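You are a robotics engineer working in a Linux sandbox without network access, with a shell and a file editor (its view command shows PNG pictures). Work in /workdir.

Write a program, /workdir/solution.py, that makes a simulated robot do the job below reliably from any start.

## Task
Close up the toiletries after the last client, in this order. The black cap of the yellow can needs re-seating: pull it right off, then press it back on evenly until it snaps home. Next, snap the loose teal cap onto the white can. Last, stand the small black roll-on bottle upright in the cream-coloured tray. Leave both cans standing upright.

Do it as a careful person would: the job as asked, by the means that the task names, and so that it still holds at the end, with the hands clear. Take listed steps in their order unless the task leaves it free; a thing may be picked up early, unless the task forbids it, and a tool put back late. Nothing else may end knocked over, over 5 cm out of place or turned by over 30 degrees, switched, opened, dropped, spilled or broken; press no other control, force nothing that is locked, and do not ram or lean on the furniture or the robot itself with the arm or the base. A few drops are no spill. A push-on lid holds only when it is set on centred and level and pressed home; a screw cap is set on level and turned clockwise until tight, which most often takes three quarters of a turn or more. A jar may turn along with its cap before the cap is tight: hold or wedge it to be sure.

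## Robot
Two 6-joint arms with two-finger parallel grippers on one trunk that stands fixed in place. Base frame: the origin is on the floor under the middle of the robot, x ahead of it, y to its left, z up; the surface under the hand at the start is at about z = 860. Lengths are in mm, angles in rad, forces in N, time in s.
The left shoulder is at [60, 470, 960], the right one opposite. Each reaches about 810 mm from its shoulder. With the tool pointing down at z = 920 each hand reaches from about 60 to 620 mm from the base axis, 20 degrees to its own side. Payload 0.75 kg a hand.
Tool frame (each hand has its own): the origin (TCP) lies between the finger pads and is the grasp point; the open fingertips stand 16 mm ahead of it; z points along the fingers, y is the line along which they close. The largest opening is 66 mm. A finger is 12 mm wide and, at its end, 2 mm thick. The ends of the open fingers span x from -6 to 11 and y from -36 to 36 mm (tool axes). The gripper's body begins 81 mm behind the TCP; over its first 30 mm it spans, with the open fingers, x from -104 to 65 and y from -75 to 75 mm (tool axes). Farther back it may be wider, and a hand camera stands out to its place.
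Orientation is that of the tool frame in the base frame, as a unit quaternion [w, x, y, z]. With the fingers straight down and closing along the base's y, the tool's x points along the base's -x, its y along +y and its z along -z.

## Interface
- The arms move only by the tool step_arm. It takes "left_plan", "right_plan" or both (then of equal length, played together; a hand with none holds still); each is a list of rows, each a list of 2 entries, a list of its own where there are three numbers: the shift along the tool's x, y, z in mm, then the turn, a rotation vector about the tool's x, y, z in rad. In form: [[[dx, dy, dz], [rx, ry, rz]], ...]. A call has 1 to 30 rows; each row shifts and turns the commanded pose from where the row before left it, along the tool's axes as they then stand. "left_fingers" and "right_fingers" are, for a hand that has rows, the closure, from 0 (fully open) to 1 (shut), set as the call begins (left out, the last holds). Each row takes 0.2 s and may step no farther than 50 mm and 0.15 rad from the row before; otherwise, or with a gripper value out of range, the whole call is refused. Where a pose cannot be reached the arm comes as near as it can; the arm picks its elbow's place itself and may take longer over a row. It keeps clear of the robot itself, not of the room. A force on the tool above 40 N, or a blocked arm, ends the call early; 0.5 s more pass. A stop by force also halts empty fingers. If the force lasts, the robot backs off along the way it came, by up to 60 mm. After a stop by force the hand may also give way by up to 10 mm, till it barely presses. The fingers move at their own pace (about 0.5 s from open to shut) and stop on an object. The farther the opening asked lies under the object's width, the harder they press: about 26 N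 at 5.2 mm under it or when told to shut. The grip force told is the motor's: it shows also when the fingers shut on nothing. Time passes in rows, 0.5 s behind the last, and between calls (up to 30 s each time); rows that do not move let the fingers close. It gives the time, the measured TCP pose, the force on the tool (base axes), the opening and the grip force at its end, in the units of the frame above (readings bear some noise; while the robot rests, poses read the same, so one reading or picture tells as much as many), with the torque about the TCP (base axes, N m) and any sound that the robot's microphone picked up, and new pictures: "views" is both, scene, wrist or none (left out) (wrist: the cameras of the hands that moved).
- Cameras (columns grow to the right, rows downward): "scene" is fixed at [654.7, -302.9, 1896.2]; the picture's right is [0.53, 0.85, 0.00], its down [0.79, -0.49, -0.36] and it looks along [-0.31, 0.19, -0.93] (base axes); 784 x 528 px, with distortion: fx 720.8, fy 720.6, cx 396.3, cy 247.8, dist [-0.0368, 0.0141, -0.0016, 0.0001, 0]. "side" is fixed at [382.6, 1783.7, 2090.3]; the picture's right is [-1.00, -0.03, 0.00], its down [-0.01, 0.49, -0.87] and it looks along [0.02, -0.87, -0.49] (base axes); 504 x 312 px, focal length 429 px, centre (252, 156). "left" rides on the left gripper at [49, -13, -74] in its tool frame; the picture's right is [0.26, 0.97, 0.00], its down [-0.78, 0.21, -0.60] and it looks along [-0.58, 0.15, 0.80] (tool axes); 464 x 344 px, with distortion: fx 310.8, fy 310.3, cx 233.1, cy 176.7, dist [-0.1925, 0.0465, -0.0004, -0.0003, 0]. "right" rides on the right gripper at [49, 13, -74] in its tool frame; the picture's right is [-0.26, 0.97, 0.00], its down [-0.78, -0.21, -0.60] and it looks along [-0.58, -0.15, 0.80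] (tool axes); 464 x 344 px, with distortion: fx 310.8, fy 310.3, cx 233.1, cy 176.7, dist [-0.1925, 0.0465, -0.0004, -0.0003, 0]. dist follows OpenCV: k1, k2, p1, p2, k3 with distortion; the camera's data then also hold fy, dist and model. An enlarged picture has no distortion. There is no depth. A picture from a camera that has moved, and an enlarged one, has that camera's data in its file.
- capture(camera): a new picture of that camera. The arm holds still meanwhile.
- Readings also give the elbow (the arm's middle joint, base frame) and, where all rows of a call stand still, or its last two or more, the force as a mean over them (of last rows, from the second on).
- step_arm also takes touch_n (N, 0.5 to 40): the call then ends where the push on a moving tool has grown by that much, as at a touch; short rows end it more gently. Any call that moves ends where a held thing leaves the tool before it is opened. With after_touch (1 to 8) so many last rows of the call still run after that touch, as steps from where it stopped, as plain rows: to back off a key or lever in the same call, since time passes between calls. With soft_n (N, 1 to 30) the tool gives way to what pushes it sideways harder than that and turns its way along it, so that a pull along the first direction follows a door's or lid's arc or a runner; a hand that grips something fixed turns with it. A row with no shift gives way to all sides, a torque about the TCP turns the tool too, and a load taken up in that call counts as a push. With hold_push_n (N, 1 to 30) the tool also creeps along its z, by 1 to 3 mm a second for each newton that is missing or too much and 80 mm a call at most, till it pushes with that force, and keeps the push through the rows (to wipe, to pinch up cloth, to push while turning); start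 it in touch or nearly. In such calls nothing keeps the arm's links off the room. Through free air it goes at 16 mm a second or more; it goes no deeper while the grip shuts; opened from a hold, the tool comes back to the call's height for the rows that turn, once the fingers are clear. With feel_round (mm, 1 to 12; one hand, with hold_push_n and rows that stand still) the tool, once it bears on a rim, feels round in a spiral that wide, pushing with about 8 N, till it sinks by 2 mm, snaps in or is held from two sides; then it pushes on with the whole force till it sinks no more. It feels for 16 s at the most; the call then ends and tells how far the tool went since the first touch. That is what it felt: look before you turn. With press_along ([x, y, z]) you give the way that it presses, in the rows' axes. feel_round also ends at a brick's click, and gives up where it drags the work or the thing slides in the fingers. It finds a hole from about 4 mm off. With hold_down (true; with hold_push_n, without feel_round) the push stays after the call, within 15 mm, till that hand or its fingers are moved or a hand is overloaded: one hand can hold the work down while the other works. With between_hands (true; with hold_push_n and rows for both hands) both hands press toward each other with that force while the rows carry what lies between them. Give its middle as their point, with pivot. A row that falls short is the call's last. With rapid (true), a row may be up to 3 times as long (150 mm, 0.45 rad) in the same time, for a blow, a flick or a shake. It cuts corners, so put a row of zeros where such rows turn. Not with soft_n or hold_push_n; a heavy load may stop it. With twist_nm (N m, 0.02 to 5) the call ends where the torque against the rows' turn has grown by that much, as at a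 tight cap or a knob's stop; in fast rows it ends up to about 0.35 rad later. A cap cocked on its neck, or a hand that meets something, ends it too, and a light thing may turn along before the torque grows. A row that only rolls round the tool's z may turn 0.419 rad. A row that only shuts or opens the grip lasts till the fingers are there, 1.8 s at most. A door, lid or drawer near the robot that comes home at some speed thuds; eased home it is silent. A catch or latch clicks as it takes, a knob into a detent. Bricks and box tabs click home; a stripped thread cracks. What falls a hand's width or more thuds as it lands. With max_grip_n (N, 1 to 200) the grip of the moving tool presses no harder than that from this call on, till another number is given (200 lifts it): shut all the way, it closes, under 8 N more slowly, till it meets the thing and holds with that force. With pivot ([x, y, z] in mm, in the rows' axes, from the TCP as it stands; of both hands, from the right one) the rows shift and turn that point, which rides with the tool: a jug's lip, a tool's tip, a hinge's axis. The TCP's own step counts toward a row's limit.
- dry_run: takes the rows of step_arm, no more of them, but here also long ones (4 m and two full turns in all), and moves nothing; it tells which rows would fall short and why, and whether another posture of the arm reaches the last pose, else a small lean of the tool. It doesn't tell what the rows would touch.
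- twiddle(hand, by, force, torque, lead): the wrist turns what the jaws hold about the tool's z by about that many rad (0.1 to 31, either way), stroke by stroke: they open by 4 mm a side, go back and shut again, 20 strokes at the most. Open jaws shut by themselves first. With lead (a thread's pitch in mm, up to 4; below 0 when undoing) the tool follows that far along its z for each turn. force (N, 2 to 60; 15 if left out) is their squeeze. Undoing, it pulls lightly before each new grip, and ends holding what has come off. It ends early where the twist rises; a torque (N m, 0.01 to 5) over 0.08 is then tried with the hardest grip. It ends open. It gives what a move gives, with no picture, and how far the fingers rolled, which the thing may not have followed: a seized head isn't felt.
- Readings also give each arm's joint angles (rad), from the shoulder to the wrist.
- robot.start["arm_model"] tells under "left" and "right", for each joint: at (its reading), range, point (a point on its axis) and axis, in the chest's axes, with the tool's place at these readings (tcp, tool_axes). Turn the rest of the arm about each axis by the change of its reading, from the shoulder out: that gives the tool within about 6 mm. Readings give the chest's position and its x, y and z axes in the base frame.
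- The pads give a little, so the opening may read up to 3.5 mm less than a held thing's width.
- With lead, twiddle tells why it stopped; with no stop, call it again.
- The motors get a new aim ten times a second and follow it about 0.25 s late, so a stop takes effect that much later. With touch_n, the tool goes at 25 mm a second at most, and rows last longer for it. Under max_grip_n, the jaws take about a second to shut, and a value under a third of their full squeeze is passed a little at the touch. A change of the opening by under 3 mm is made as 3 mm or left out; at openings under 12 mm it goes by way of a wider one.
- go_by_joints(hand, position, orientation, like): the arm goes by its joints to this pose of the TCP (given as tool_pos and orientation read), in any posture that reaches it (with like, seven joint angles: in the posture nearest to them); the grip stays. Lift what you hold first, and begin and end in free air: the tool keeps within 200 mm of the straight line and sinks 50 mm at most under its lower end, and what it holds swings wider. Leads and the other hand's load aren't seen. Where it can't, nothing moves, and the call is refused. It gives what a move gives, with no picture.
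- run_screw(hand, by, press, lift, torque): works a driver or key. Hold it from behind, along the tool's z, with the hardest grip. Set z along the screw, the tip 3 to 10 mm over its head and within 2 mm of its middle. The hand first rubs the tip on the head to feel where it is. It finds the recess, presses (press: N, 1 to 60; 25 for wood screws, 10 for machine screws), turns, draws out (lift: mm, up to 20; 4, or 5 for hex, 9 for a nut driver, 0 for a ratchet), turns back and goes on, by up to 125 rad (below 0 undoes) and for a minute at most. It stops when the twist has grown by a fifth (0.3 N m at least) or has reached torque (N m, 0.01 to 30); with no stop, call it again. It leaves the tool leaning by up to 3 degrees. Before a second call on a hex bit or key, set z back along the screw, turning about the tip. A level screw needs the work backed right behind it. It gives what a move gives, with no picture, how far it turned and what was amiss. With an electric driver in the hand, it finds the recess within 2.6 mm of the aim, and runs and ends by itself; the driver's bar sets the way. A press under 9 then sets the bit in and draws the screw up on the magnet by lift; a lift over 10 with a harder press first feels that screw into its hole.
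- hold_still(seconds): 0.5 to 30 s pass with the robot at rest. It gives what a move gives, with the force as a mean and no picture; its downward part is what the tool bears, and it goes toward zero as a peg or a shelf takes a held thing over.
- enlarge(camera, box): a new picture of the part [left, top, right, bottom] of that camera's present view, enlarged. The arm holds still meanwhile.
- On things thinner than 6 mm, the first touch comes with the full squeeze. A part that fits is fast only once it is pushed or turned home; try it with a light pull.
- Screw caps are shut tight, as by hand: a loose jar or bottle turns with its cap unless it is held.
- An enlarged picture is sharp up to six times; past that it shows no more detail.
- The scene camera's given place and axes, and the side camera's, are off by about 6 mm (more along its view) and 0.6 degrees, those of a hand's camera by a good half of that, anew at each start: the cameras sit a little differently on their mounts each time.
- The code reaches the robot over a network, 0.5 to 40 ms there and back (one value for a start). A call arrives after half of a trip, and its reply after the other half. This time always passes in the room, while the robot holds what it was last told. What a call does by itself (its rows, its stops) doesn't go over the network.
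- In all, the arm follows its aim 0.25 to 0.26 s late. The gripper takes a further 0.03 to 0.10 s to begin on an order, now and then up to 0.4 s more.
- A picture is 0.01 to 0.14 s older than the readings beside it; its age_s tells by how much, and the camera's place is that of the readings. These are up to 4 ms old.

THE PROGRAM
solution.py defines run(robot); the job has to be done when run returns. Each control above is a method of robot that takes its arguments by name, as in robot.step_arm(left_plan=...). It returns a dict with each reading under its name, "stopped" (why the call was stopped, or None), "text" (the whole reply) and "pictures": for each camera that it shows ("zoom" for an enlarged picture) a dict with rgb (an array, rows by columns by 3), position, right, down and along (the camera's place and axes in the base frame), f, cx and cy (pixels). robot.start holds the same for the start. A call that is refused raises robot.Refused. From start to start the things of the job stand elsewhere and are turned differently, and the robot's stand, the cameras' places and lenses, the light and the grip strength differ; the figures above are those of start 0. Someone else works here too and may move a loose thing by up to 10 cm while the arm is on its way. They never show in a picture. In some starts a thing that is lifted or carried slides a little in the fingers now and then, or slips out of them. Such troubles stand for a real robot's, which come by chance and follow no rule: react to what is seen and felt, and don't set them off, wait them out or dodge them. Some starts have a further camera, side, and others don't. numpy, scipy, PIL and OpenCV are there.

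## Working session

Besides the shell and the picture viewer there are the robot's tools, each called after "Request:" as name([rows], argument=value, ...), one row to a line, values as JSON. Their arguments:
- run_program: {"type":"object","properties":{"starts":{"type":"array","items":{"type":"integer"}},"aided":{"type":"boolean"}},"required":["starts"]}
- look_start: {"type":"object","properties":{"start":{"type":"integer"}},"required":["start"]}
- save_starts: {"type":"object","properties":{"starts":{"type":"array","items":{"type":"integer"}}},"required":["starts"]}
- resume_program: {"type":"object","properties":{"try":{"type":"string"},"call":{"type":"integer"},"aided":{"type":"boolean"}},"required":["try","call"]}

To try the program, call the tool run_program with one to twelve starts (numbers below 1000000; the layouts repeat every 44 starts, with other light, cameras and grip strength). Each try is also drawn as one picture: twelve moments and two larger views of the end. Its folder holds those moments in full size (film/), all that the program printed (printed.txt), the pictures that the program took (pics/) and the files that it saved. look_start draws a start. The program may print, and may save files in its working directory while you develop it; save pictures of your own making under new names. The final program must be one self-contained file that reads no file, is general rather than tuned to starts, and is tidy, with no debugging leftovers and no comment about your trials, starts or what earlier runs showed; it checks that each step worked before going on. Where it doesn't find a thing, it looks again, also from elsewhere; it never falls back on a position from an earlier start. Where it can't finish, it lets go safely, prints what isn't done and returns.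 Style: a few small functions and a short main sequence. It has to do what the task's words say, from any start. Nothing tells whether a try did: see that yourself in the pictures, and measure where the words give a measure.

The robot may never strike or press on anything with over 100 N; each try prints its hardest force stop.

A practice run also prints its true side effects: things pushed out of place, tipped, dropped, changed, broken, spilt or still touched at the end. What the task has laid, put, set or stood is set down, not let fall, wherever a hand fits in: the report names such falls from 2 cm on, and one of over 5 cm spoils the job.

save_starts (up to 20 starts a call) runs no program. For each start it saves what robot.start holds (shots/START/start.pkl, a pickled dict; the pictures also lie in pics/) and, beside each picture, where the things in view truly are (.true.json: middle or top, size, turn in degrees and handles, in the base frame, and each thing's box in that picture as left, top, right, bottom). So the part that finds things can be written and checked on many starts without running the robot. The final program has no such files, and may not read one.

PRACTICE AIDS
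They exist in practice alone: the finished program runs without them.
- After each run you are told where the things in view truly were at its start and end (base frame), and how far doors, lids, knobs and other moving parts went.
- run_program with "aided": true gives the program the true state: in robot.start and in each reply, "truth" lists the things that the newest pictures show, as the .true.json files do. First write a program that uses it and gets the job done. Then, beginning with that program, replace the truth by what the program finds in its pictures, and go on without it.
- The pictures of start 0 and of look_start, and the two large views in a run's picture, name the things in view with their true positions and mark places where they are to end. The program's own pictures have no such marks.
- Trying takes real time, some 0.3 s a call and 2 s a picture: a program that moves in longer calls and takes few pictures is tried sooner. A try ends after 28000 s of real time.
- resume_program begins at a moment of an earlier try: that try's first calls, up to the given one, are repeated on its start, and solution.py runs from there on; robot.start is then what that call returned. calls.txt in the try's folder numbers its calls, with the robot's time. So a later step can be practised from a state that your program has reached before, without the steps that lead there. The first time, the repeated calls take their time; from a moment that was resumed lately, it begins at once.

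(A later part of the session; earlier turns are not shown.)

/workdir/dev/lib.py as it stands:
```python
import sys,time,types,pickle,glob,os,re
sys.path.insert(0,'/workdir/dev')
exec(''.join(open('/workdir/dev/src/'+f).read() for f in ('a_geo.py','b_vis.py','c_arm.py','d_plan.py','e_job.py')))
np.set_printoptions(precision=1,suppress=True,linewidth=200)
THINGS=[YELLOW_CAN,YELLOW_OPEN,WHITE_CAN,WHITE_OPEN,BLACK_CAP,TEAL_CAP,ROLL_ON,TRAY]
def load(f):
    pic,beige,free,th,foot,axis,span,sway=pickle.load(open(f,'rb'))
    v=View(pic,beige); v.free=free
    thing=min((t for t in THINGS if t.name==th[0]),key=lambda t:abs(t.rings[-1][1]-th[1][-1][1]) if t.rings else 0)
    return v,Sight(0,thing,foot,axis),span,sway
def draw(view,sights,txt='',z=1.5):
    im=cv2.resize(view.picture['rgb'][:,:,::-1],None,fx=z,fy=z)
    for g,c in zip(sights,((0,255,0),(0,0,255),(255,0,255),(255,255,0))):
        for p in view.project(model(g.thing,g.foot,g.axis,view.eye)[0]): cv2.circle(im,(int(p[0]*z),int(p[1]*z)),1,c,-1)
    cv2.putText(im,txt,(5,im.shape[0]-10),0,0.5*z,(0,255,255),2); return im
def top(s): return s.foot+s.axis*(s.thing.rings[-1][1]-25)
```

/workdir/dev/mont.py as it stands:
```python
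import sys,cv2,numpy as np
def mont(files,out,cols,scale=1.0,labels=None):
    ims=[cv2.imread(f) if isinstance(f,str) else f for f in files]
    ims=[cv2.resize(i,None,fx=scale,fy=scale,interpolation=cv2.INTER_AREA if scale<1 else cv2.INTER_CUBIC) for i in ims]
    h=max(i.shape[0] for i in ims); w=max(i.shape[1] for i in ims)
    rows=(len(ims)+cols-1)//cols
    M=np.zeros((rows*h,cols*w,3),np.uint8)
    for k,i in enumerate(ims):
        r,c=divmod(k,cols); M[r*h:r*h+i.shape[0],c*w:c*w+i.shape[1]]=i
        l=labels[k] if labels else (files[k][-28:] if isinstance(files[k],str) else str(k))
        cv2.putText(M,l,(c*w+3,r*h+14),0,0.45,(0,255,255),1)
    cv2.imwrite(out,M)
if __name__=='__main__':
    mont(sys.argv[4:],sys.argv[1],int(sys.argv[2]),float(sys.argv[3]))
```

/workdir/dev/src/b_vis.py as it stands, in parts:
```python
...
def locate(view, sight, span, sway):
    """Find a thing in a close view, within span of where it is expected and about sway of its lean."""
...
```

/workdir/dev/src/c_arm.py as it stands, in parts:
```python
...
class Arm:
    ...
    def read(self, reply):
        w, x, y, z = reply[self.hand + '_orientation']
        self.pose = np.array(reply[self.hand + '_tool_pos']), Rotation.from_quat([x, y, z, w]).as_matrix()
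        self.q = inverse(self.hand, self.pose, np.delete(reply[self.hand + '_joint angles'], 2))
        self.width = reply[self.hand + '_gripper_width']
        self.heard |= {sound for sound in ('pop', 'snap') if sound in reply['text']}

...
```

```bash
cd /workdir; cat > dev/lg <<'E'
#!/bin/bash
# lg run from to : log between call numbers, without joint noise
awk -v a=$2 -v b=$3 '{ if ($1 ~ /^[0-9]+$/) n=$1; if (n>=a && n<=b) print }' runs/$1/out.txt | sed 's/_[gj]\.//; s/  */ /g; s/\[ /[/g; s/ \]/]/g; s/\. / /g; s/\.\]/]/g' | cut -c1-230
E
chmod +x dev/lg; dev/lg 015_start19 0 62; echo; dev/lg 015_start2 95 125
```

```text
 TRUE Y(454,-71,z860,t0) W(486,84,z860,t0) Ro(313,-418,z860,t0) Bc(454,-71,z1011,t0) Tr(388,-241,z860,t0) Tc(390,230,z860,t0)
 1 jump t=2 l [60.3 216.9 1148.4] q5=1.85 F=[0 -13 10] w=65.9 e=[0.3 -3.1 -1.6]
 2 jump t=3 r [299 -470.7 1149] q5=1.87 F=[-10 0 -11] w=65.9 e=[-0.1 0 -1]
 3 jump t=6 r [60.2 -218 1150.1] q5=1.86 F=[1 -10 -8] w=65.9 e=[0.2 2 0.1]
 SURVEY tray [385 -243] 0.76 | yellow can* [451 -71] 0.61 | white can [482 85] 0.51 | roll-on [310 -421] 0.46 | teal cap [385 230] 0.65 |
 PLAN hold (30.0 ((left h100/y-44/p12 [0 0 0] -0.8 20) h24/y46/p42))
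 5 jump t=14 l [387.2 -7.6 1144.3] q5=-0.30 F=[0 1 3] w=65.9 e=[1.2 0.8 -4.1]
 6 jump t=16 l [386.9 -7.4 987.3] q5=-0.55 F=[1 -2 6] w=65.9 e=[0.9 1 -2.7]
 SEE d00 yellow can s=0.72 top=[474.2 -51 1039.6] d=[23.6 20.1 4.6] tilt=[2.3 1.1]
 8 glide t=19 l [438.8 -20.9 972.1] q5=-0.46 F=[-10 11 3] w=65.9 e=[-0.5 -0.1 -4.6] r=0.5
 SEE d01 yellow can s=0.73 top=[470.4 -53.1 1041.6] d=[-3.8 -2.1 2] tilt=[1.8 1.4]
 10 glide t=21 l [458.8 -46.5 967.1] q5=-0.42 F=[-11 14 4] w=65.9 e=[-0.7 -0 -1.6] r=0.5
 SEE d02 yellow can s=0.69 top=[468.6 -53.5 1038] d=[-1.8 -0.4 -3.6] tilt=[1.8 1.3]
 12 glide t=22 l [465.9 -55.5 962.4] q5=-0.41 F=[-12 14 3] w=65.9 e=[-0.3 -0.2 -0.7] r=0.4
 13 take.fingers t=23 l [466.6 -56.1 962.5] q5=-0.41 F=[-5 6 3] w=47.7
 SEE d03 yellow can s=0.56 top=[472.1 -57.4 1043.9] d=[3.5 -3.9 5.9] tilt=[1.8 1.4]
 15 jump t=25 r [387.5 -134.8 1147.5] q5=0.80 F=[-0 -0 5] w=65.9 e=[-0.1 0.6 -2.6]
 16 jump t=26 r [388.8 -134.9 1064.4] q5=0.51 F=[0 2 6] w=65.9 e=[1.2 0.5 -0.6]
 TRUE Bc(455,-71,z1011,t0)
 SEE d04 yellow can s=0.72 top=[461.8 -74.5 1022.5] d=[11.2 -3.4 -12.5] tilt=[2.5 0.7]
 18 glide t=29 r [431.9 -107.9 1032.3] q5=0.50 F=[-12 -9 -3] w=65.9 e=[0.9 -0.6 -2.2] r=0.3
 TRUE Y(455,-71,z860,t0)
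 SEE d05 yellow can s=0.67 top=[460.7 -73.5 1026.3] d=[-1.1 1 3.9] tilt=[2.5 0.7]
 20 glide t=31 r [451.7 -82.4 1026.9] q5=0.53 F=[-10 -13 -5] w=65.9 e=[-0.8 -0.1 -1.4] r=0.5
 TRUE Bc(455,-72,z1011,t0)
 SEE d06 yellow can s=0.58 top=[459.5 -74.3 1027.6] d=[-1.2 -0.8 1.3] tilt=[2.5 0.7]
 22 glide t=32 r [458.6 -73.3 1025.9] q5=0.55 F=[-12 -11 -5] w=65.9 e=[-0.9 1 -1.7] r=0.7
 23 glide t=32 r [459.2 -73.3 1031.8] q5=0.54 F=[13 13 2] w=65.9 e=[-0.3 1 4.2] r=1.1
 24 glide t=33 r [459.3 -75.6 1024.7] q5=0.54 F=[2 1 5] w=65.9 e=[-0.2 -1.3 -2.9] r=0.5
 25 take.fingers t=35 r [459.1 -74.8 1023.5] q5=0.53 F=[5 8 10] w=55.5
 TRUE Bc(455,-71,z1011,t0)
 SEE d07 yellow can s=0.53 top=[459.9 -74.1 1028.2] d=[0.3 0.2 0.6] tilt=[2.5 0.8]
 27 reseat.pull_off t=36 l [466.9 -55.6 962.5] q5=-0.40 F=[9 -12 10] w=47.7 r [458.7 -73.8 1023.1] q5=0.52 F=[11 13 -5] w=55.3
 28 reseat.pull_off t=37 l [466.5 -55.4 962.5] q5=-0.39 F=[4 -4 13] w=47.7 r [458.5 -73.4 1023.3] q5=0.52 F=[-5 -2 -21] w=55.3
 29 reseat.pull_off t=38 l [466.2 -55.3 962.3] q5=-0.39 F=[6 -7 17] w=47.7 r [463.4 -71.1 1050.4] q5=0.50 F=[-1 2 -8] w=54.9 heard: pop
 30 reseat.pull_off t=39 l [466.1 -55 962.5] q5=-0.39 F=[7 -9 11] w=47.7
 31 glide t=40 r [460.2 -75.6 1085.5] q5=0.71 F=[0 0 -9] w=54.9 e=[1.1 -0.8 2] r=0.6
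 TRUE Y(454,-70,z860,t0) Bc(456,-73,z1073,t0)
 SEE d08 black cap s=0.67 top=[461.3 -74.7 1090.2] d=[0.3 0.2 -0.1] tilt=[3.2 1.5]
 33 glide t=41 r [459.8 -74.2 1084.4] q5=0.68 F=[15 15 6] w=54.9 e=[0.9 0.7 0.8] r=0.2
 34 glide t=42 r [458.8 -75.3 1039.1] q5=0.54 F=[1 2 7] w=54.9 e=[-0.1 -0.4 -1.5] r=0.2
 TRUE Y(454,-69,z860,t0) Bc(454,-72,z1026,t1)
 SEE d09 black cap s=0.70 top=[459.8 -74.6 1043.8] d=[-0 -0.1 -0] tilt=[2.8 0.6]
 SEE d10 yellow can s=0.59 top=[454.8 -73.5 1009.4] d=[-4.2 0.9 1.2] tilt=[2.5 0.8]
 36 glide t=44 r [456.4 -73.4 1035.5] q5=0.52 F=[16 14 2] w=54.9 e=[1.7 0.6 2.8] r=0.4
 37 glide t=44 r [453.9 -74.4 1033.5] q5=0.51 F=[15 13 2] w=54.9 e=[-0.8 -0.4 0.8] r=0.3
 TRUE Bc(449,-71,z1021,t1)
 SEE d11 black cap s=0.69 top=[454.8 -73.5 1038.2] d=[-0 0.1 0] tilt=[2.3 0.6]
 SEE d12 yellow can s=0.64 top=[455.4 -73.5 1008.6] d=[0.6 -0 -0.8] tilt=[2.5 0.8]
 39 glide t=46 r [455.7 -75.4 1026.4] q5=0.47 F=[-3 -1 6] w=54.9 e=[0.3 -1.2 2.5] r=0.9
 40 reseat.seat t=47 r [454.7 -76.6 1024.7] q5=0.48 F=[1 -1 8] w=54.7
 41 reseat.seat t=48 r [454.7 -76.8 1024.7] q5=0.48 F=[10 7 18] w=54.7
 42 reseat.seat t=49 r [454.2 -77 1024.5] q5=0.49 F=[1 0 14] w=54.7
 43 reseat.seat t=50 r [452.4 -77.7 1021.9] q5=0.51 F=[4 3 18] w=54.3
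 44 reseat.seat t=51 r [451.4 -78.4 1020.9] q5=0.51 F=[8 7 25] w=54.1
 45 reseat.seat t=52 r [450.4 -79.2 1018.2] q5=0.51 F=[9 7 27] w=53.8
 46 reseat.seat t=53 r [448.4 -80.5 1015.2] q5=0.53 F=[2 0 25] w=52.8
 47 reseat.seat t=54 r [447.1 -81.5 1012.6] q5=0.54 F=[2 3 30] w=52.8
 48 reseat.seat t=55 r [446.4 -82 1010.4] q5=0.54 F=[3 4 31] w=52.8
 49 reseat.seat t=56 r [442.7 -86 986.7] q5=0.56 F=[8 6 29] w=48.8
 50 reseat.seat t=57 r [442.6 -86.1 986.6] q5=0.56 F=[2 3 26] w=48.8
PRINT the cap does not snap home
 51 release.relax t=58 r [442.5 -85.9 986.2] q5=0.56 F=[1 -2 0] w=48.6
 52 release.fingers t=60 r [448.5 -91.3 987.2] q5=0.56 F=[2 -3 -2] w=65.2
 53 glide t=61 r [418.5 -123.8 1039.1] q5=0.67 F=[11 12 2] w=65.7 e=[1.2 -0.5 -2] r=0.3
 54 jump t=62 r [418.4 -124.1 1148.8] q5=1.04 F=[1 0 -9] w=65.7 e=[-0.1 -0.3 -1.2]
 55 jump t=64 r [60.8 -218 1148.1] q5=1.86 F=[1 13 8] w=65.7 e=[0.8 2 -1.9]
 56 release.relax t=65 l [465 -55 961.7] q5=-0.39 F=[1 -3 -6] w=47.3
 57 release.fingers t=66 l [466 -54.4 962.5] q5=-0.39 F=[1 -3 -4] w=65.9
 58 glide t=68 l [418.9 -5.5 982.2] q5=-0.49 F=[10 -13 -5] w=65.9 e=[0.6 0.2 4] r=0.3
 59 jump t=70 l [418.1 -5.4 1149.5] q5=-0.19 F=[2 -3 -5] w=65.9 e=[-0.8 0.1 -0.5]
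 60 jump t=74 l [59.8 218.3 1148] q5=1.86 F=[0 -12 8] w=65.9 e=[-0.2 -1.7 -2]
 TRUE Y(452,-68,z860,t0) Bc(438,-76,z987,t31)
 SURVEY tray [385 -244] 0.76 | yellow can [482 85] 0.47 | white can [202 459] 0.31 | roll-on [310 -421] 0.47 | black cap [468 -79] 0.67 | teal cap [385 230] 0.64 |
 PLAN transfer (28.0 (left h25/y-43/p42 h25/y-42/p42))
 62 jump t=81 l [402.7 -18.4 1144] q5=0.96 F=[-11 17 -9] w=65.9 e=[0.3 -0.9 -4]

 95 release.fingers t=115 l [509.5 47.6 1038.9] q5=0.70 F=[4 -2 1] w=66.0
 96 glide t=117 l [475.2 82.3 1093.3] q5=0.79 F=[15 -14 5] w=66.0 e=[-0.1 -0.6 4.6] r=0.2
 97 jump t=118 l [476.2 82.6 1145.8] q5=0.99 F=[-15 14 -13] w=66.0 e=[1 0.3 -4.2]
 98 jump t=119 l [60.4 217.3 1148.5] q5=1.86 F=[1 -13 10] w=66.0 e=[0.4 -2.7 -1.5]
 SURVEY tray [508 -331] 0.77 | yellow can* [516 -86] 0.58 | white can* [512 37] 0.54 | roll-on [273 -518] 0.47 |
 PLAN transfer (28.1 (right h48/y-13/p80 h48/y17/p80))
100 jump t=126 r [184.8 -499.1 1148.4] q5=1.87 F=[5 2 11] w=65.5 e=[-0.9 -0.6 -0.7]
101 jump t=128 r [186.1 -498.5 938.3] q5=1.21 F=[8 -5 6] w=65.5 e=[0.4 -0 0.3]
 SEE d31 roll-on s=0.68 top=[264.9 -513.2 920.6] d=[-8.5 5.1 -2.4] tilt=[-0.2 1.9]
103 glide t=130 r [224 -497.2 919.1] q5=1.00 F=[-10 -1 -2] w=65.5 e=[0.7 -0.4 1.5] r=0.7
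 SEE d32 roll-on s=0.61 top=[264.2 -513.1 922.9] d=[-0.7 0.2 2.2] tilt=[-0.5 1.8]
105 glide t=131 r [253.1 -508.8 908.9] q5=0.89 F=[-10 4 -2] w=65.5 e=[-0.1 0.4 -1] r=0.4
 SEE d33 roll-on s=0.57 top=[263 -512.9 922.5] d=[-1.2 0.2 -0.3] tilt=[-0.5 1.8]
107 glide t=132 r [264.4 -512.7 907.1] q5=0.87 F=[-11 5 -1] w=65.5 e=[1.3 0.7 -0.4] r=0.5
108 take.fingers t=134 r [265.8 -513.8 907.4] q5=0.86 F=[-9 1 1] w=39.3
 TRUE Ro(263,-512,z860,t0)
 SEE d34 roll-on s=0.53 top=[265.3 -514 921.5] d=[2.3 -1.1 -1] tilt=[-0.6 1.8]
110 glide t=136 r [264.7 -514.1 969.3] q5=1.14 F=[-3 2 -2] w=23.5 stopped in row 5 (right hand): the held thing left the tool; the commanded pose is now the measured one
PRINT stopped in row 5 (right hand): the held thing left the tool; the commanded pose is now the measured one
111 jump t=138 r [264.6 -514 1149] q5=1.74 F=[-7 -1 -11] w=23.5 e=[-0.1 0.1 -1]
112 jump t=140 r [60.1 -185.1 1149.5] q5=1.68 F=[2 -12 -10] w=23.5 e=[0.1 1.3 -0.5]
 TRUE Ro(56,-187,z1047,t1)
 SURVEY tray [509 -332] 0.77 | yellow can* [516 -86] 0.58 | white can* [512 37] 0.54 |
 PLAN transfer (29.4 (right None h49/y17/p80))
114 jump t=147 r [495.8 -314 1142.9] q5=1.82 F=[19 6 14] w=0.0 heard: thud stopped (right hand): the held thing left the tool; the commanded pose is now the measured one
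PRINT the roll-on slipped out of the fingers
115 release.relax t=148 r [495.3 -313.6 1143.7] q5=1.82 F=[0 -1 -8] w=0.0
116 release.fingers t=150 r [494.7 -314 1146.2] q5=1.83 F=[8 3 -1] w=65.8
117 glide t=151 r [475.1 -320.1 1219.6] q5=2.20 F=[-3 -3 -1] w=65.8 e=[-9 -2.9 4.3] r=2.9
118 jump t=152 r [459.3 -325.6 1217] q5=2.02 F=[22 8 21] w=65.8 e=[3 1.3 -2.6]
119 jump t=154 r [60 -218 1218.1] q5=2.11 F=[1 12 12] w=65.8 e=[-0 2 -1.5]
120 jump t=155 r [59.3 -217.4 1148.6] q5=1.86 F=[-2 11 10] w=65.8 e=[-0.7 2.6 -1.4]
 TRUE Ro(552,-392,z855,t64)
 SURVEY tray [508 -339] 0.68 | yellow can* [516 -86] 0.59 | white can* [512 37] 0.54 | roll-on [544 -387] 0.38 |
PRINT done
cpu 46
```

View /workdir/runs/015_start2/film.png

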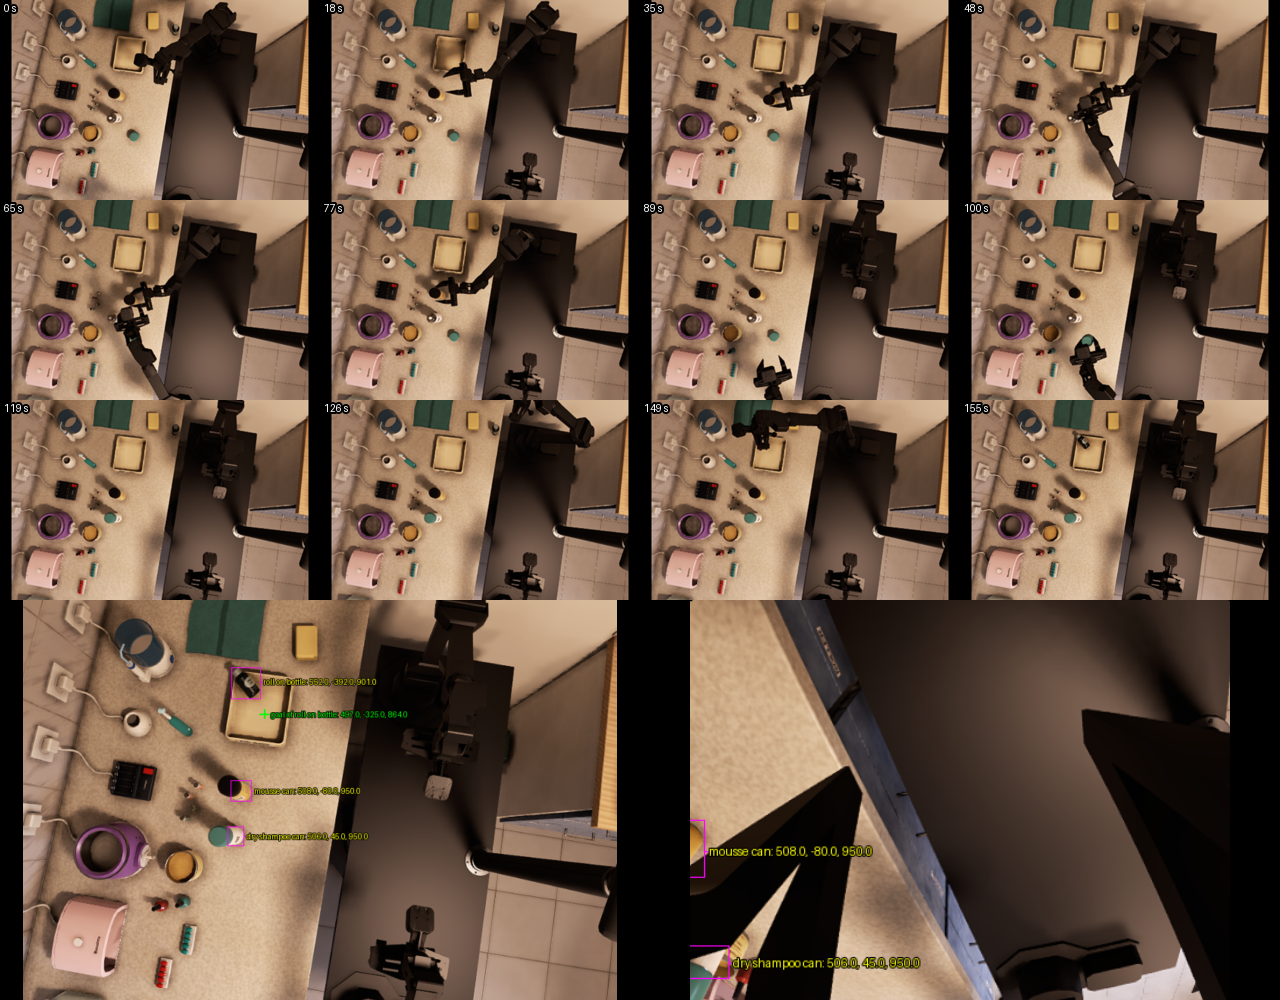

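```bash
cd /workdir; python3 dev/mont.py /tmp/m.png 3 0.75 runs/015_start19/d{02,03,05,06,07,08,10,12}.jpg $(ls runs/015_start8/d*.jpg | tail -1); dev/lg 015_start8 50 70; dev/lg 015_start3 60 125 | grep -v 'glide\|jump'
```

```text
 50 jump t=65 l [356.2 201.5 1142.2] q5=1.00 F=[4 -2 7] w=66.0 e=[2.7 -1.4 -6.2]
 51 jump t=67 l [355.7 204.4 914.5] q5=0.47 F=[2 1 5] w=66.0 e=[2.2 1.5 -0.5]
 SEE d13 teal cap s=0.69 top=[406.5 130.6 892.6] d=[17.6 10.4 8.6] tilt=[2.9 4]
 53 glide t=69 l [390.1 174.8 903.5] q5=0.54 F=[-11 4 3] w=66.0 e=[-1.3 1.8 -2.1] r=0.4
 SEE d14 teal cap s=0.68 top=[407.8 132 894.4] d=[1.3 1.4 1.8] tilt=[2.7 4]
 55 glide t=71 l [405.2 141.9 897.1] q5=0.50 F=[-9 8 4] w=66.0 e=[1.4 -1.4 -0.3] r=0.7
 SEE d15 teal cap s=0.69 top=[406.4 133.8 892.7] d=[-1.4 1.8 -1.7] tilt=[2.7 4]
 57 glide t=72 l [406.2 135.3 892.7] q5=0.48 F=[-10 8 4] w=66.0 e=[-0.2 1.5 -1] r=0.4
 58 take.fingers t=73 l [407.3 133.7 893] q5=0.48 F=[-8 4 4] w=53.0
 TRUE Tc(391,129,z860,t0)
 SEE d16 teal cap s=0.61 top=[407.4 133.4 892.3] d=[1 -0.3 -0.4] tilt=[2.7 4]
 60 glide t=75 l [406.9 133.3 932.2] q5=0.51 F=[-1 -0 -10] w=53.0 e=[-0.4 -0.4 -0.8] r=0.4
 TRUE Tc(393,128,z900,t1)
 SEE d17 teal cap s=0.71 top=[407 132.9 931.6] d=[0.1 -0.1 0.1] tilt=[2.2 4]
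 62 jump t=77 l [405.5 131.5 1116.9] q5=0.86 F=[1 -2 -10] w=53.0 e=[-1.4 -1.8 -1.1]
 63 jump t=78 l [348.5 52 1117] q5=0.72 F=[-7 13 -8] w=53.0 e=[0.3 -2.4 -1]
 TRUE Tc(336,37,z1100,t6)
 SEE d18 teal cap s=0.69 top=[348.6 51.7 1116.3] d=[-0.2 -0 -0.1] tilt=[-0.6 -0.2]
 SEE d19 white can s=0.41 top=[453 77.8 1062] d=[-27.3 8.4 38.6] tilt=[0.1 2.4]
PRINT the white can is not where it was
 65 jump t=80 l [347 50.7 1147] q5=0.83 F=[-9 13 -10] w=53.0 e=[-1.5 -1.3 -3]
 66 jump t=82 l [60.2 71.2 1150.2] q5=0.80 F=[0 -13 8] w=53.0 e=[0.2 -0.5 0.2]
 TRUE Tc(49,60,z1130,t7)
 SURVEY tray [496 -299] 0.74 | yellow can* [418 -64] 0.63 | white can [463 58] 0.44 | roll-on [316 -408] 0.70 |
 PLAN transfer (30.0 (left None h25/y-46/p42))
 68 jump t=88 l [348 54.6 1147.2] q5=0.84 F=[-8 14 -9] w=53.0 e=[-0.2 0.2 -3]
 69 jump t=88 l [348.2 53.2 1116.6] q5=0.73 F=[9 -15 6] w=53.0 e=[0 -1.2 -1.1]
 TRUE Tc(335,39,z1097,t7)
 SEE d20 teal cap s=0.70 top=[348.1 53.2 1114.7] d=[-0.2 0.3 -1.2] tilt=[-1.3 0.8]
 SEE d21 white can s=0.42 top=[485 77.9 1049.4] d=[4.6 8.6 26] tilt=[0.3 3.3]
PRINT the white can is not where it was
 60 take.fingers t=78 l [446.9 230.5 886.5] q5=0.36 F=[-8 3 5] w=55.7
 TRUE Tc(442,230,z860,t0)
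 SEE d16 teal cap s=0.64 top=[446.8 232.1 885] d=[1.2 0.3 -0.2] tilt=[-1.2 -0.1]
 TRUE Tc(443,231,z902,t1)
 SEE d17 teal cap s=0.69 top=[447.8 232.2 926.8] d=[-0.2 -0.2 0.1] tilt=[-1.9 -0.1]
 TRUE Tc(405,80,z1084,t1)
 SEE d18 teal cap s=0.61 top=[406.5 81.3 1106.4] d=[-0.3 0.3 -0.2] tilt=[-0.2 -0.5]
 SEE d19 white can s=0.66 top=[524.9 116.1 1017] d=[-10.5 -0.1 1.1] tilt=[0.2 -0.8]
 TRUE Tc(523,116,z1080,t1)
 SEE d20 teal cap s=0.62 top=[524.8 117.6 1103.4] d=[0.1 0.2 0] tilt=[0.6 -1.1]
 TRUE Tc(523,114,z1028,t1)
 SEE d21 teal cap s=0.63 top=[526.2 116.1 1052.2] d=[0.2 -0.2 0.1] tilt=[-0.1 -0.9]
 SEE d22 white can s=0.67 top=[528.7 118.3 1015.3] d=[3.8 2.3 -1.8] tilt=[0.2 -0.8]
 TRUE Tc(525,116,z1019,t1)
 SEE d23 teal cap s=0.66 top=[528.3 118.5 1042.6] d=[-0.1 -0.1 0] tilt=[0.1 -0.8]
 SEE d24 white can s=0.68 top=[529 118.3 1014.7] d=[0.3 0 -0.6] tilt=[0.2 -0.8]
 75 fit.seat t=93 l [529.5 116.7 1036.6] q5=0.56 F=[4 -4 11] w=55.7
 76 fit.seat t=94 l [529.1 117 1036.4] q5=0.56 F=[6 -5 14] w=55.7
 77 fit.seat t=95 l [528.4 117.7 1035.5] q5=0.56 F=[6 -3 16] w=55.7 heard: snap
 78 release.relax t=96 l [528.1 117.7 1035.7] q5=0.56 F=[6 -4 0] w=55.7
 79 release.fingers t=98 l [527.9 117.4 1035.6] q5=0.56 F=[3 -2 1] w=65.5
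 TRUE W(525,117,z860,t0)
 SURVEY tray [485 -198] 0.76 | yellow can* [467 6] 0.59 | white can* [517 126] 0.49 | roll-on [474 -334] 0.56 |
 PLAN transfer (24.7 (right h48/y88/p90 h48/y53/p90))
 SEE d25 roll-on s=0.62 top=[484.1 -338.4 925] d=[9.6 -4.7 2] tilt=[-2.2 -1.2]
 TRUE Ro(463,-345,z860,t0)
 SEE d26 roll-on s=0.47 top=[463.7 -344.2 928.7] d=[-20.3 -5.8 3.8] tilt=[-2.2 -1.3]
PRINT the roll-on is not where it was
 89 release.relax t=114 r [446.5 -360.1 918.7] q5=1.11 F=[-1 -0 -4] w=66.0
 90 release.fingers t=115 r [446.6 -360.1 918.8] q5=1.11 F=[0 0 -3] w=66.0
 TRUE Ro(461,-345,z860,t0)
 SURVEY tray [485 -198] 0.76 | yellow can* [467 6] 0.59 | white can* [517 126] 0.48 | roll-on [452 -339] 0.55 |
 PLAN transfer (24.7 (right h48/y88/p90 h48/y53/p90))
 SEE d27 roll-on s=0.61 top=[461 -344.5 925.7] d=[9.2 -5.5 2.7] tilt=[-1.9 -1.3]
 TRUE Ro(445,-351,z860,t0)
 SEE d28 roll-on s=0.63 top=[445.4 -349.1 923.3] d=[-15.5 -4.7 -2.4] tilt=[-1.9 -1.1]
 SEE d29 roll-on s=0.59 top=[444.6 -349.5 923.1] d=[-0.8 -0.3 -0.2] tilt=[-1.9 -1.1]
103 take.fingers t=136 r [444.6 -348.6 907.6] q5=1.08 F=[-10 -3 -1] w=39.3
 SEE d30 roll-on s=0.60 top=[445.1 -349.1 922.9] d=[0.5 0.4 -0.2] tilt=[-1.9 -1.1]
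 TRUE Ro(444,-351,z926,t1)
 SEE d31 roll-on s=0.63 top=[444.6 -348.9 989.1] d=[-0 0.6 -0.4] tilt=[-1.5 -1.2]
 TRUE Ro(481,-209,z929,t3) Tc(525,117,z1011,t0)
 SEE d32 roll-on s=0.66 top=[482.4 -206.8 993.3] d=[0.2 -0 -0.2] tilt=[0.1 -0.1]
113 touch_down.relax t=145 r [481.4 -205.6 912.4] q5=1.31 F=[-10 -5 -3] w=39.3
114 release.relax t=146 r [482.3 -205 912.1] q5=1.30 F=[13 10 8] w=39.3
115 release.fingers t=148 r [482.5 -205.5 911.9] q5=1.30 F=[5 3 3] w=66.0
 TRUE Ro(482,-208,z864,t0)
 SURVEY tray [486 -199] 0.67 | yellow can* [467 6] 0.60 | white can* [517 126] 0.48 | roll-on [472 -202] 0.68 |
PRINT done
cpu 41
```

View /tmp/m.png

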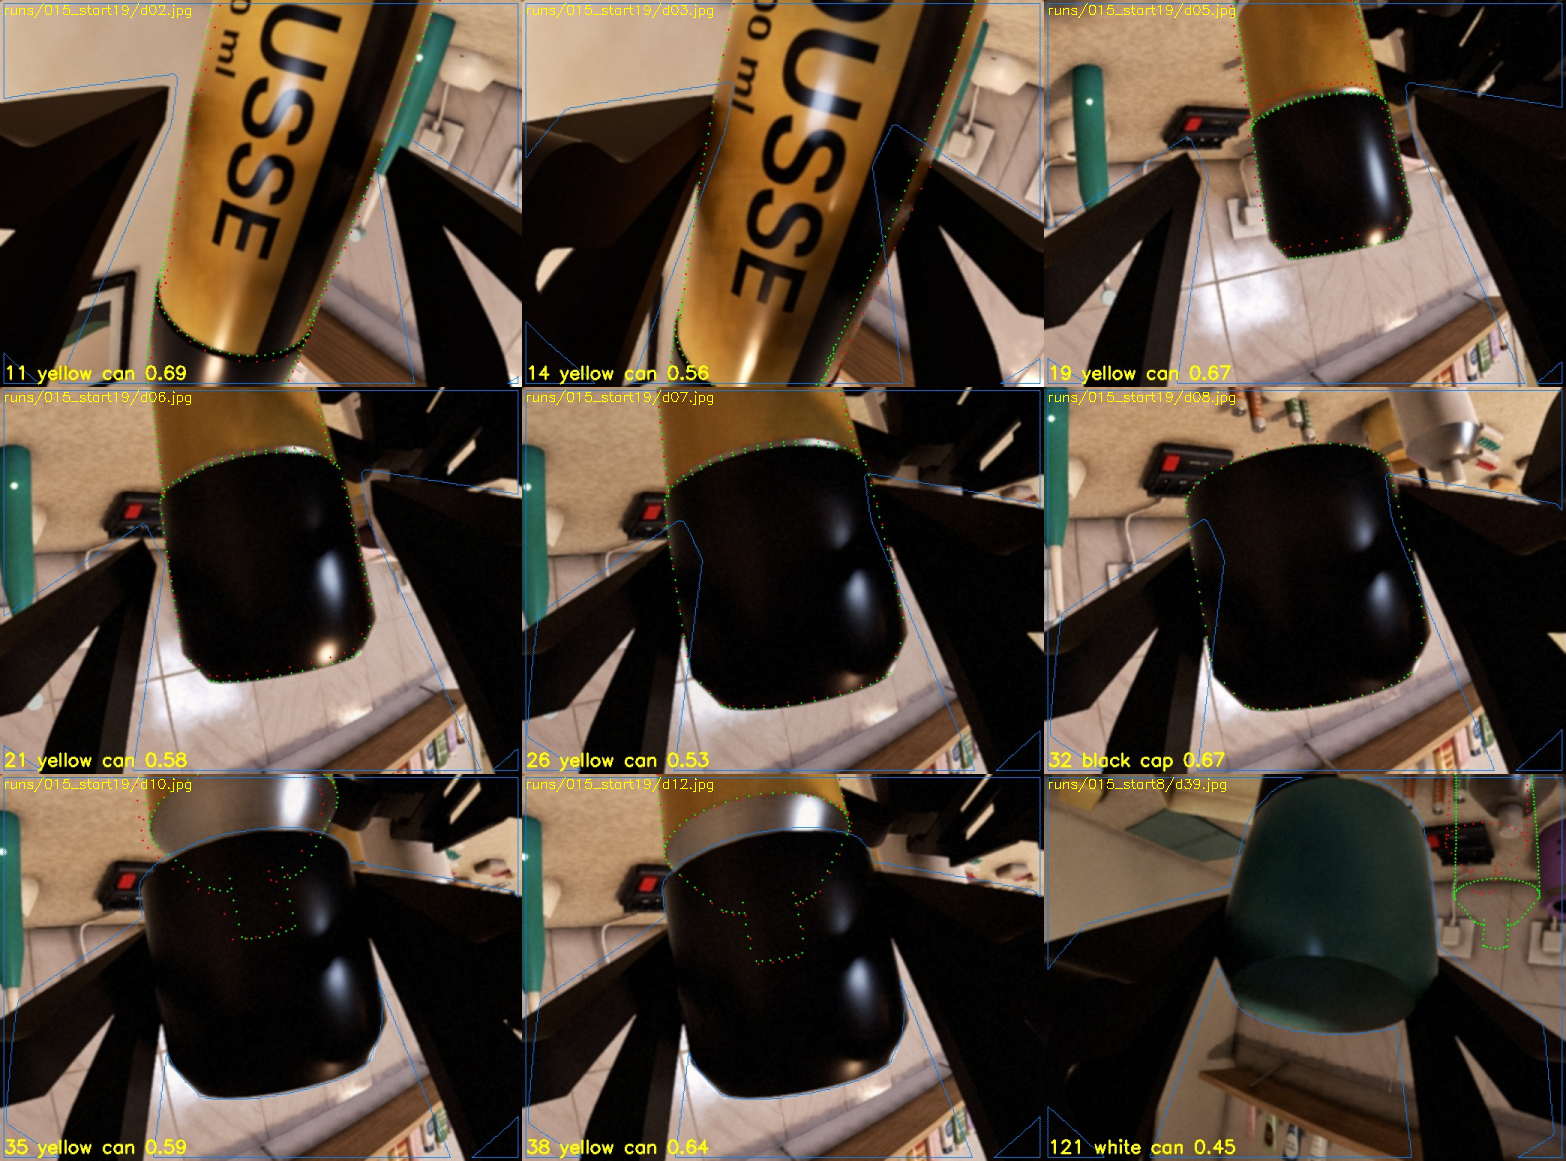

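```bash
cd /workdir; dev/lg 015_start3 83 103; grep 'TRUE Tc' runs/015_start8/out.txt | tr -d '\n' | sed 's/ *TRUE//g'; cat > /tmp/a.py <<'E'
exec(open('/workdir/dev/lib.py').read())
ims=[]
for f in ('runs/015_start19/v10.pkl','runs/015_start19/v12.pkl'):
    v,s,span,sway=load(f); r=locate(v,s,span,sway)
    ims.append(draw(v,[r],'',5)[:480,450:1750])
cv2.imwrite('/tmp/z.png',np.vstack(ims))
E
python3 /tmp/a.py; python3 dev/mont.py /tmp/m.png 3 0.75 runs/015_start3/d{25,26,27,28,30,19}.jpg
```

```text
 84 jump t=108 r [475 -333.9 1146.1] q5=2.01 F=[-25 -8 -18] w=66.0 e=[0.5 -0.2 -1.9]
 85 jump t=110 r [475.7 -333.3 933.2] q5=1.27 F=[20 7 -0] w=66.0 e=[1.2 0.4 -4.8]
 SEE d25 roll-on s=0.62 top=[484.1 -338.4 925] d=[9.6 -4.7 2] tilt=[-2.2 -1.2]
 87 glide t=113 r [447.3 -359.9 918.9] q5=1.11 F=[17 5 -0] w=66.0 e=[1.8 0.4 -3.1] r=0.3
 TRUE Ro(463,-345,z860,t0)
 SEE d26 roll-on s=0.47 top=[463.7 -344.2 928.7] d=[-20.3 -5.8 3.8] tilt=[-2.2 -1.3]
PRINT the roll-on is not where it was
 89 release.relax t=114 r [446.5 -360.1 918.7] q5=1.11 F=[-1 -0 -4] w=66.0
 90 release.fingers t=115 r [446.6 -360.1 918.8] q5=1.11 F=[0 0 -3] w=66.0
 91 glide t=117 r [443.3 -361.9 987] q5=1.32 F=[0 1 -9] w=66.0 e=[-0.8 -0.4 -1.7] r=0.3
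 92 jump t=118 r [444 -362 1147.8] q5=1.88 F=[-17 -5 -14] w=66.0 e=[0.7 -0.1 -2.2]
 93 jump t=120 r [60.8 -217.3 1148.3] q5=1.85 F=[1 14 10] w=66.0 e=[0.8 2.7 -1.7]
 TRUE Ro(461,-345,z860,t0)
 SURVEY tray [485 -198] 0.76 | yellow can* [467 6] 0.59 | white can* [517 126] 0.48 | roll-on [452 -339] 0.55 |
 PLAN transfer (24.7 (right h48/y88/p90 h48/y53/p90))
 95 jump t=128 r [452.8 -339.4 1146.3] q5=1.95 F=[-21 -6 -16] w=66.0 e=[1.1 -0.4 -2]
 96 jump t=129 r [453.1 -339 934.1] q5=1.23 F=[18 6 0] w=66.0 e=[1.4 -0 -3.9]
 SEE d27 roll-on s=0.61 top=[461 -344.5 925.7] d=[9.2 -5.5 2.7] tilt=[-1.9 -1.3]
 98 glide t=132 r [426.4 -369.2 919.5] q5=1.09 F=[16 5 -0] w=66.0 e=[1.7 0.9 -3.2] r=0.3
 TRUE Ro(445,-351,z860,t0)
 SEE d28 roll-on s=0.63 top=[445.4 -349.1 923.3] d=[-15.5 -4.7 -2.4] tilt=[-1.9 -1.1]
100 glide t=133 r [435.5 -356.1 912.2] q5=1.07 F=[-13 -5 0] w=66.0 e=[-0.1 -1.2 1.9] r=0.3
 SEE d29 roll-on s=0.59 top=[444.6 -349.5 923.1] d=[-0.8 -0.3 -0.2] tilt=[-1.9 -1.1]
102 glide t=134 r [443.7 -349.1 907.8] q5=1.08 F=[-15 -6 -2] w=66.0 e=[-1.4 0.1 -0.3] r=0.2
103 take.fingers t=136 r [444.6 -348.6 907.6] q5=1.08 F=[-10 -3 -1] w=39.3
 SEE d30 roll-on s=0.60 top=[445.1 -349.1 922.9] d=[0.5 0.4 -0.2] tilt=[-1.9 -1.1]
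 Tc(391,129,z860,t0) Tc(393,128,z900,t1) Tc(336,37,z1100,t6) Tc(49,60,z1130,t7) Tc(335,39,z1097,t7) Tc(50,64,z1130,t5) Tc(337,40,z1099,t7) Tc(50,63,z1131,t6) Tc(338,39,z1092,t11) Tc(52,71,z1125,t7) Tc(337,40,z1091,t15) Tc(53,79,z1122,t7) Tc(337,41,z1093,t15) Tc(53,81,z1121,t6) Tc(336,40,z1090,t18) Tc(53,79,z1117,t10) Tc(339,40,z1084,t26) Tc(53,79,z1108,t18) Tc(339,40,z1084,t26) Tc(54,89,z1109,t14) Tc(338,39,z1089,t26) Tc(56,109,z1112,t8) Tc(337,40,z1086,t26)
```

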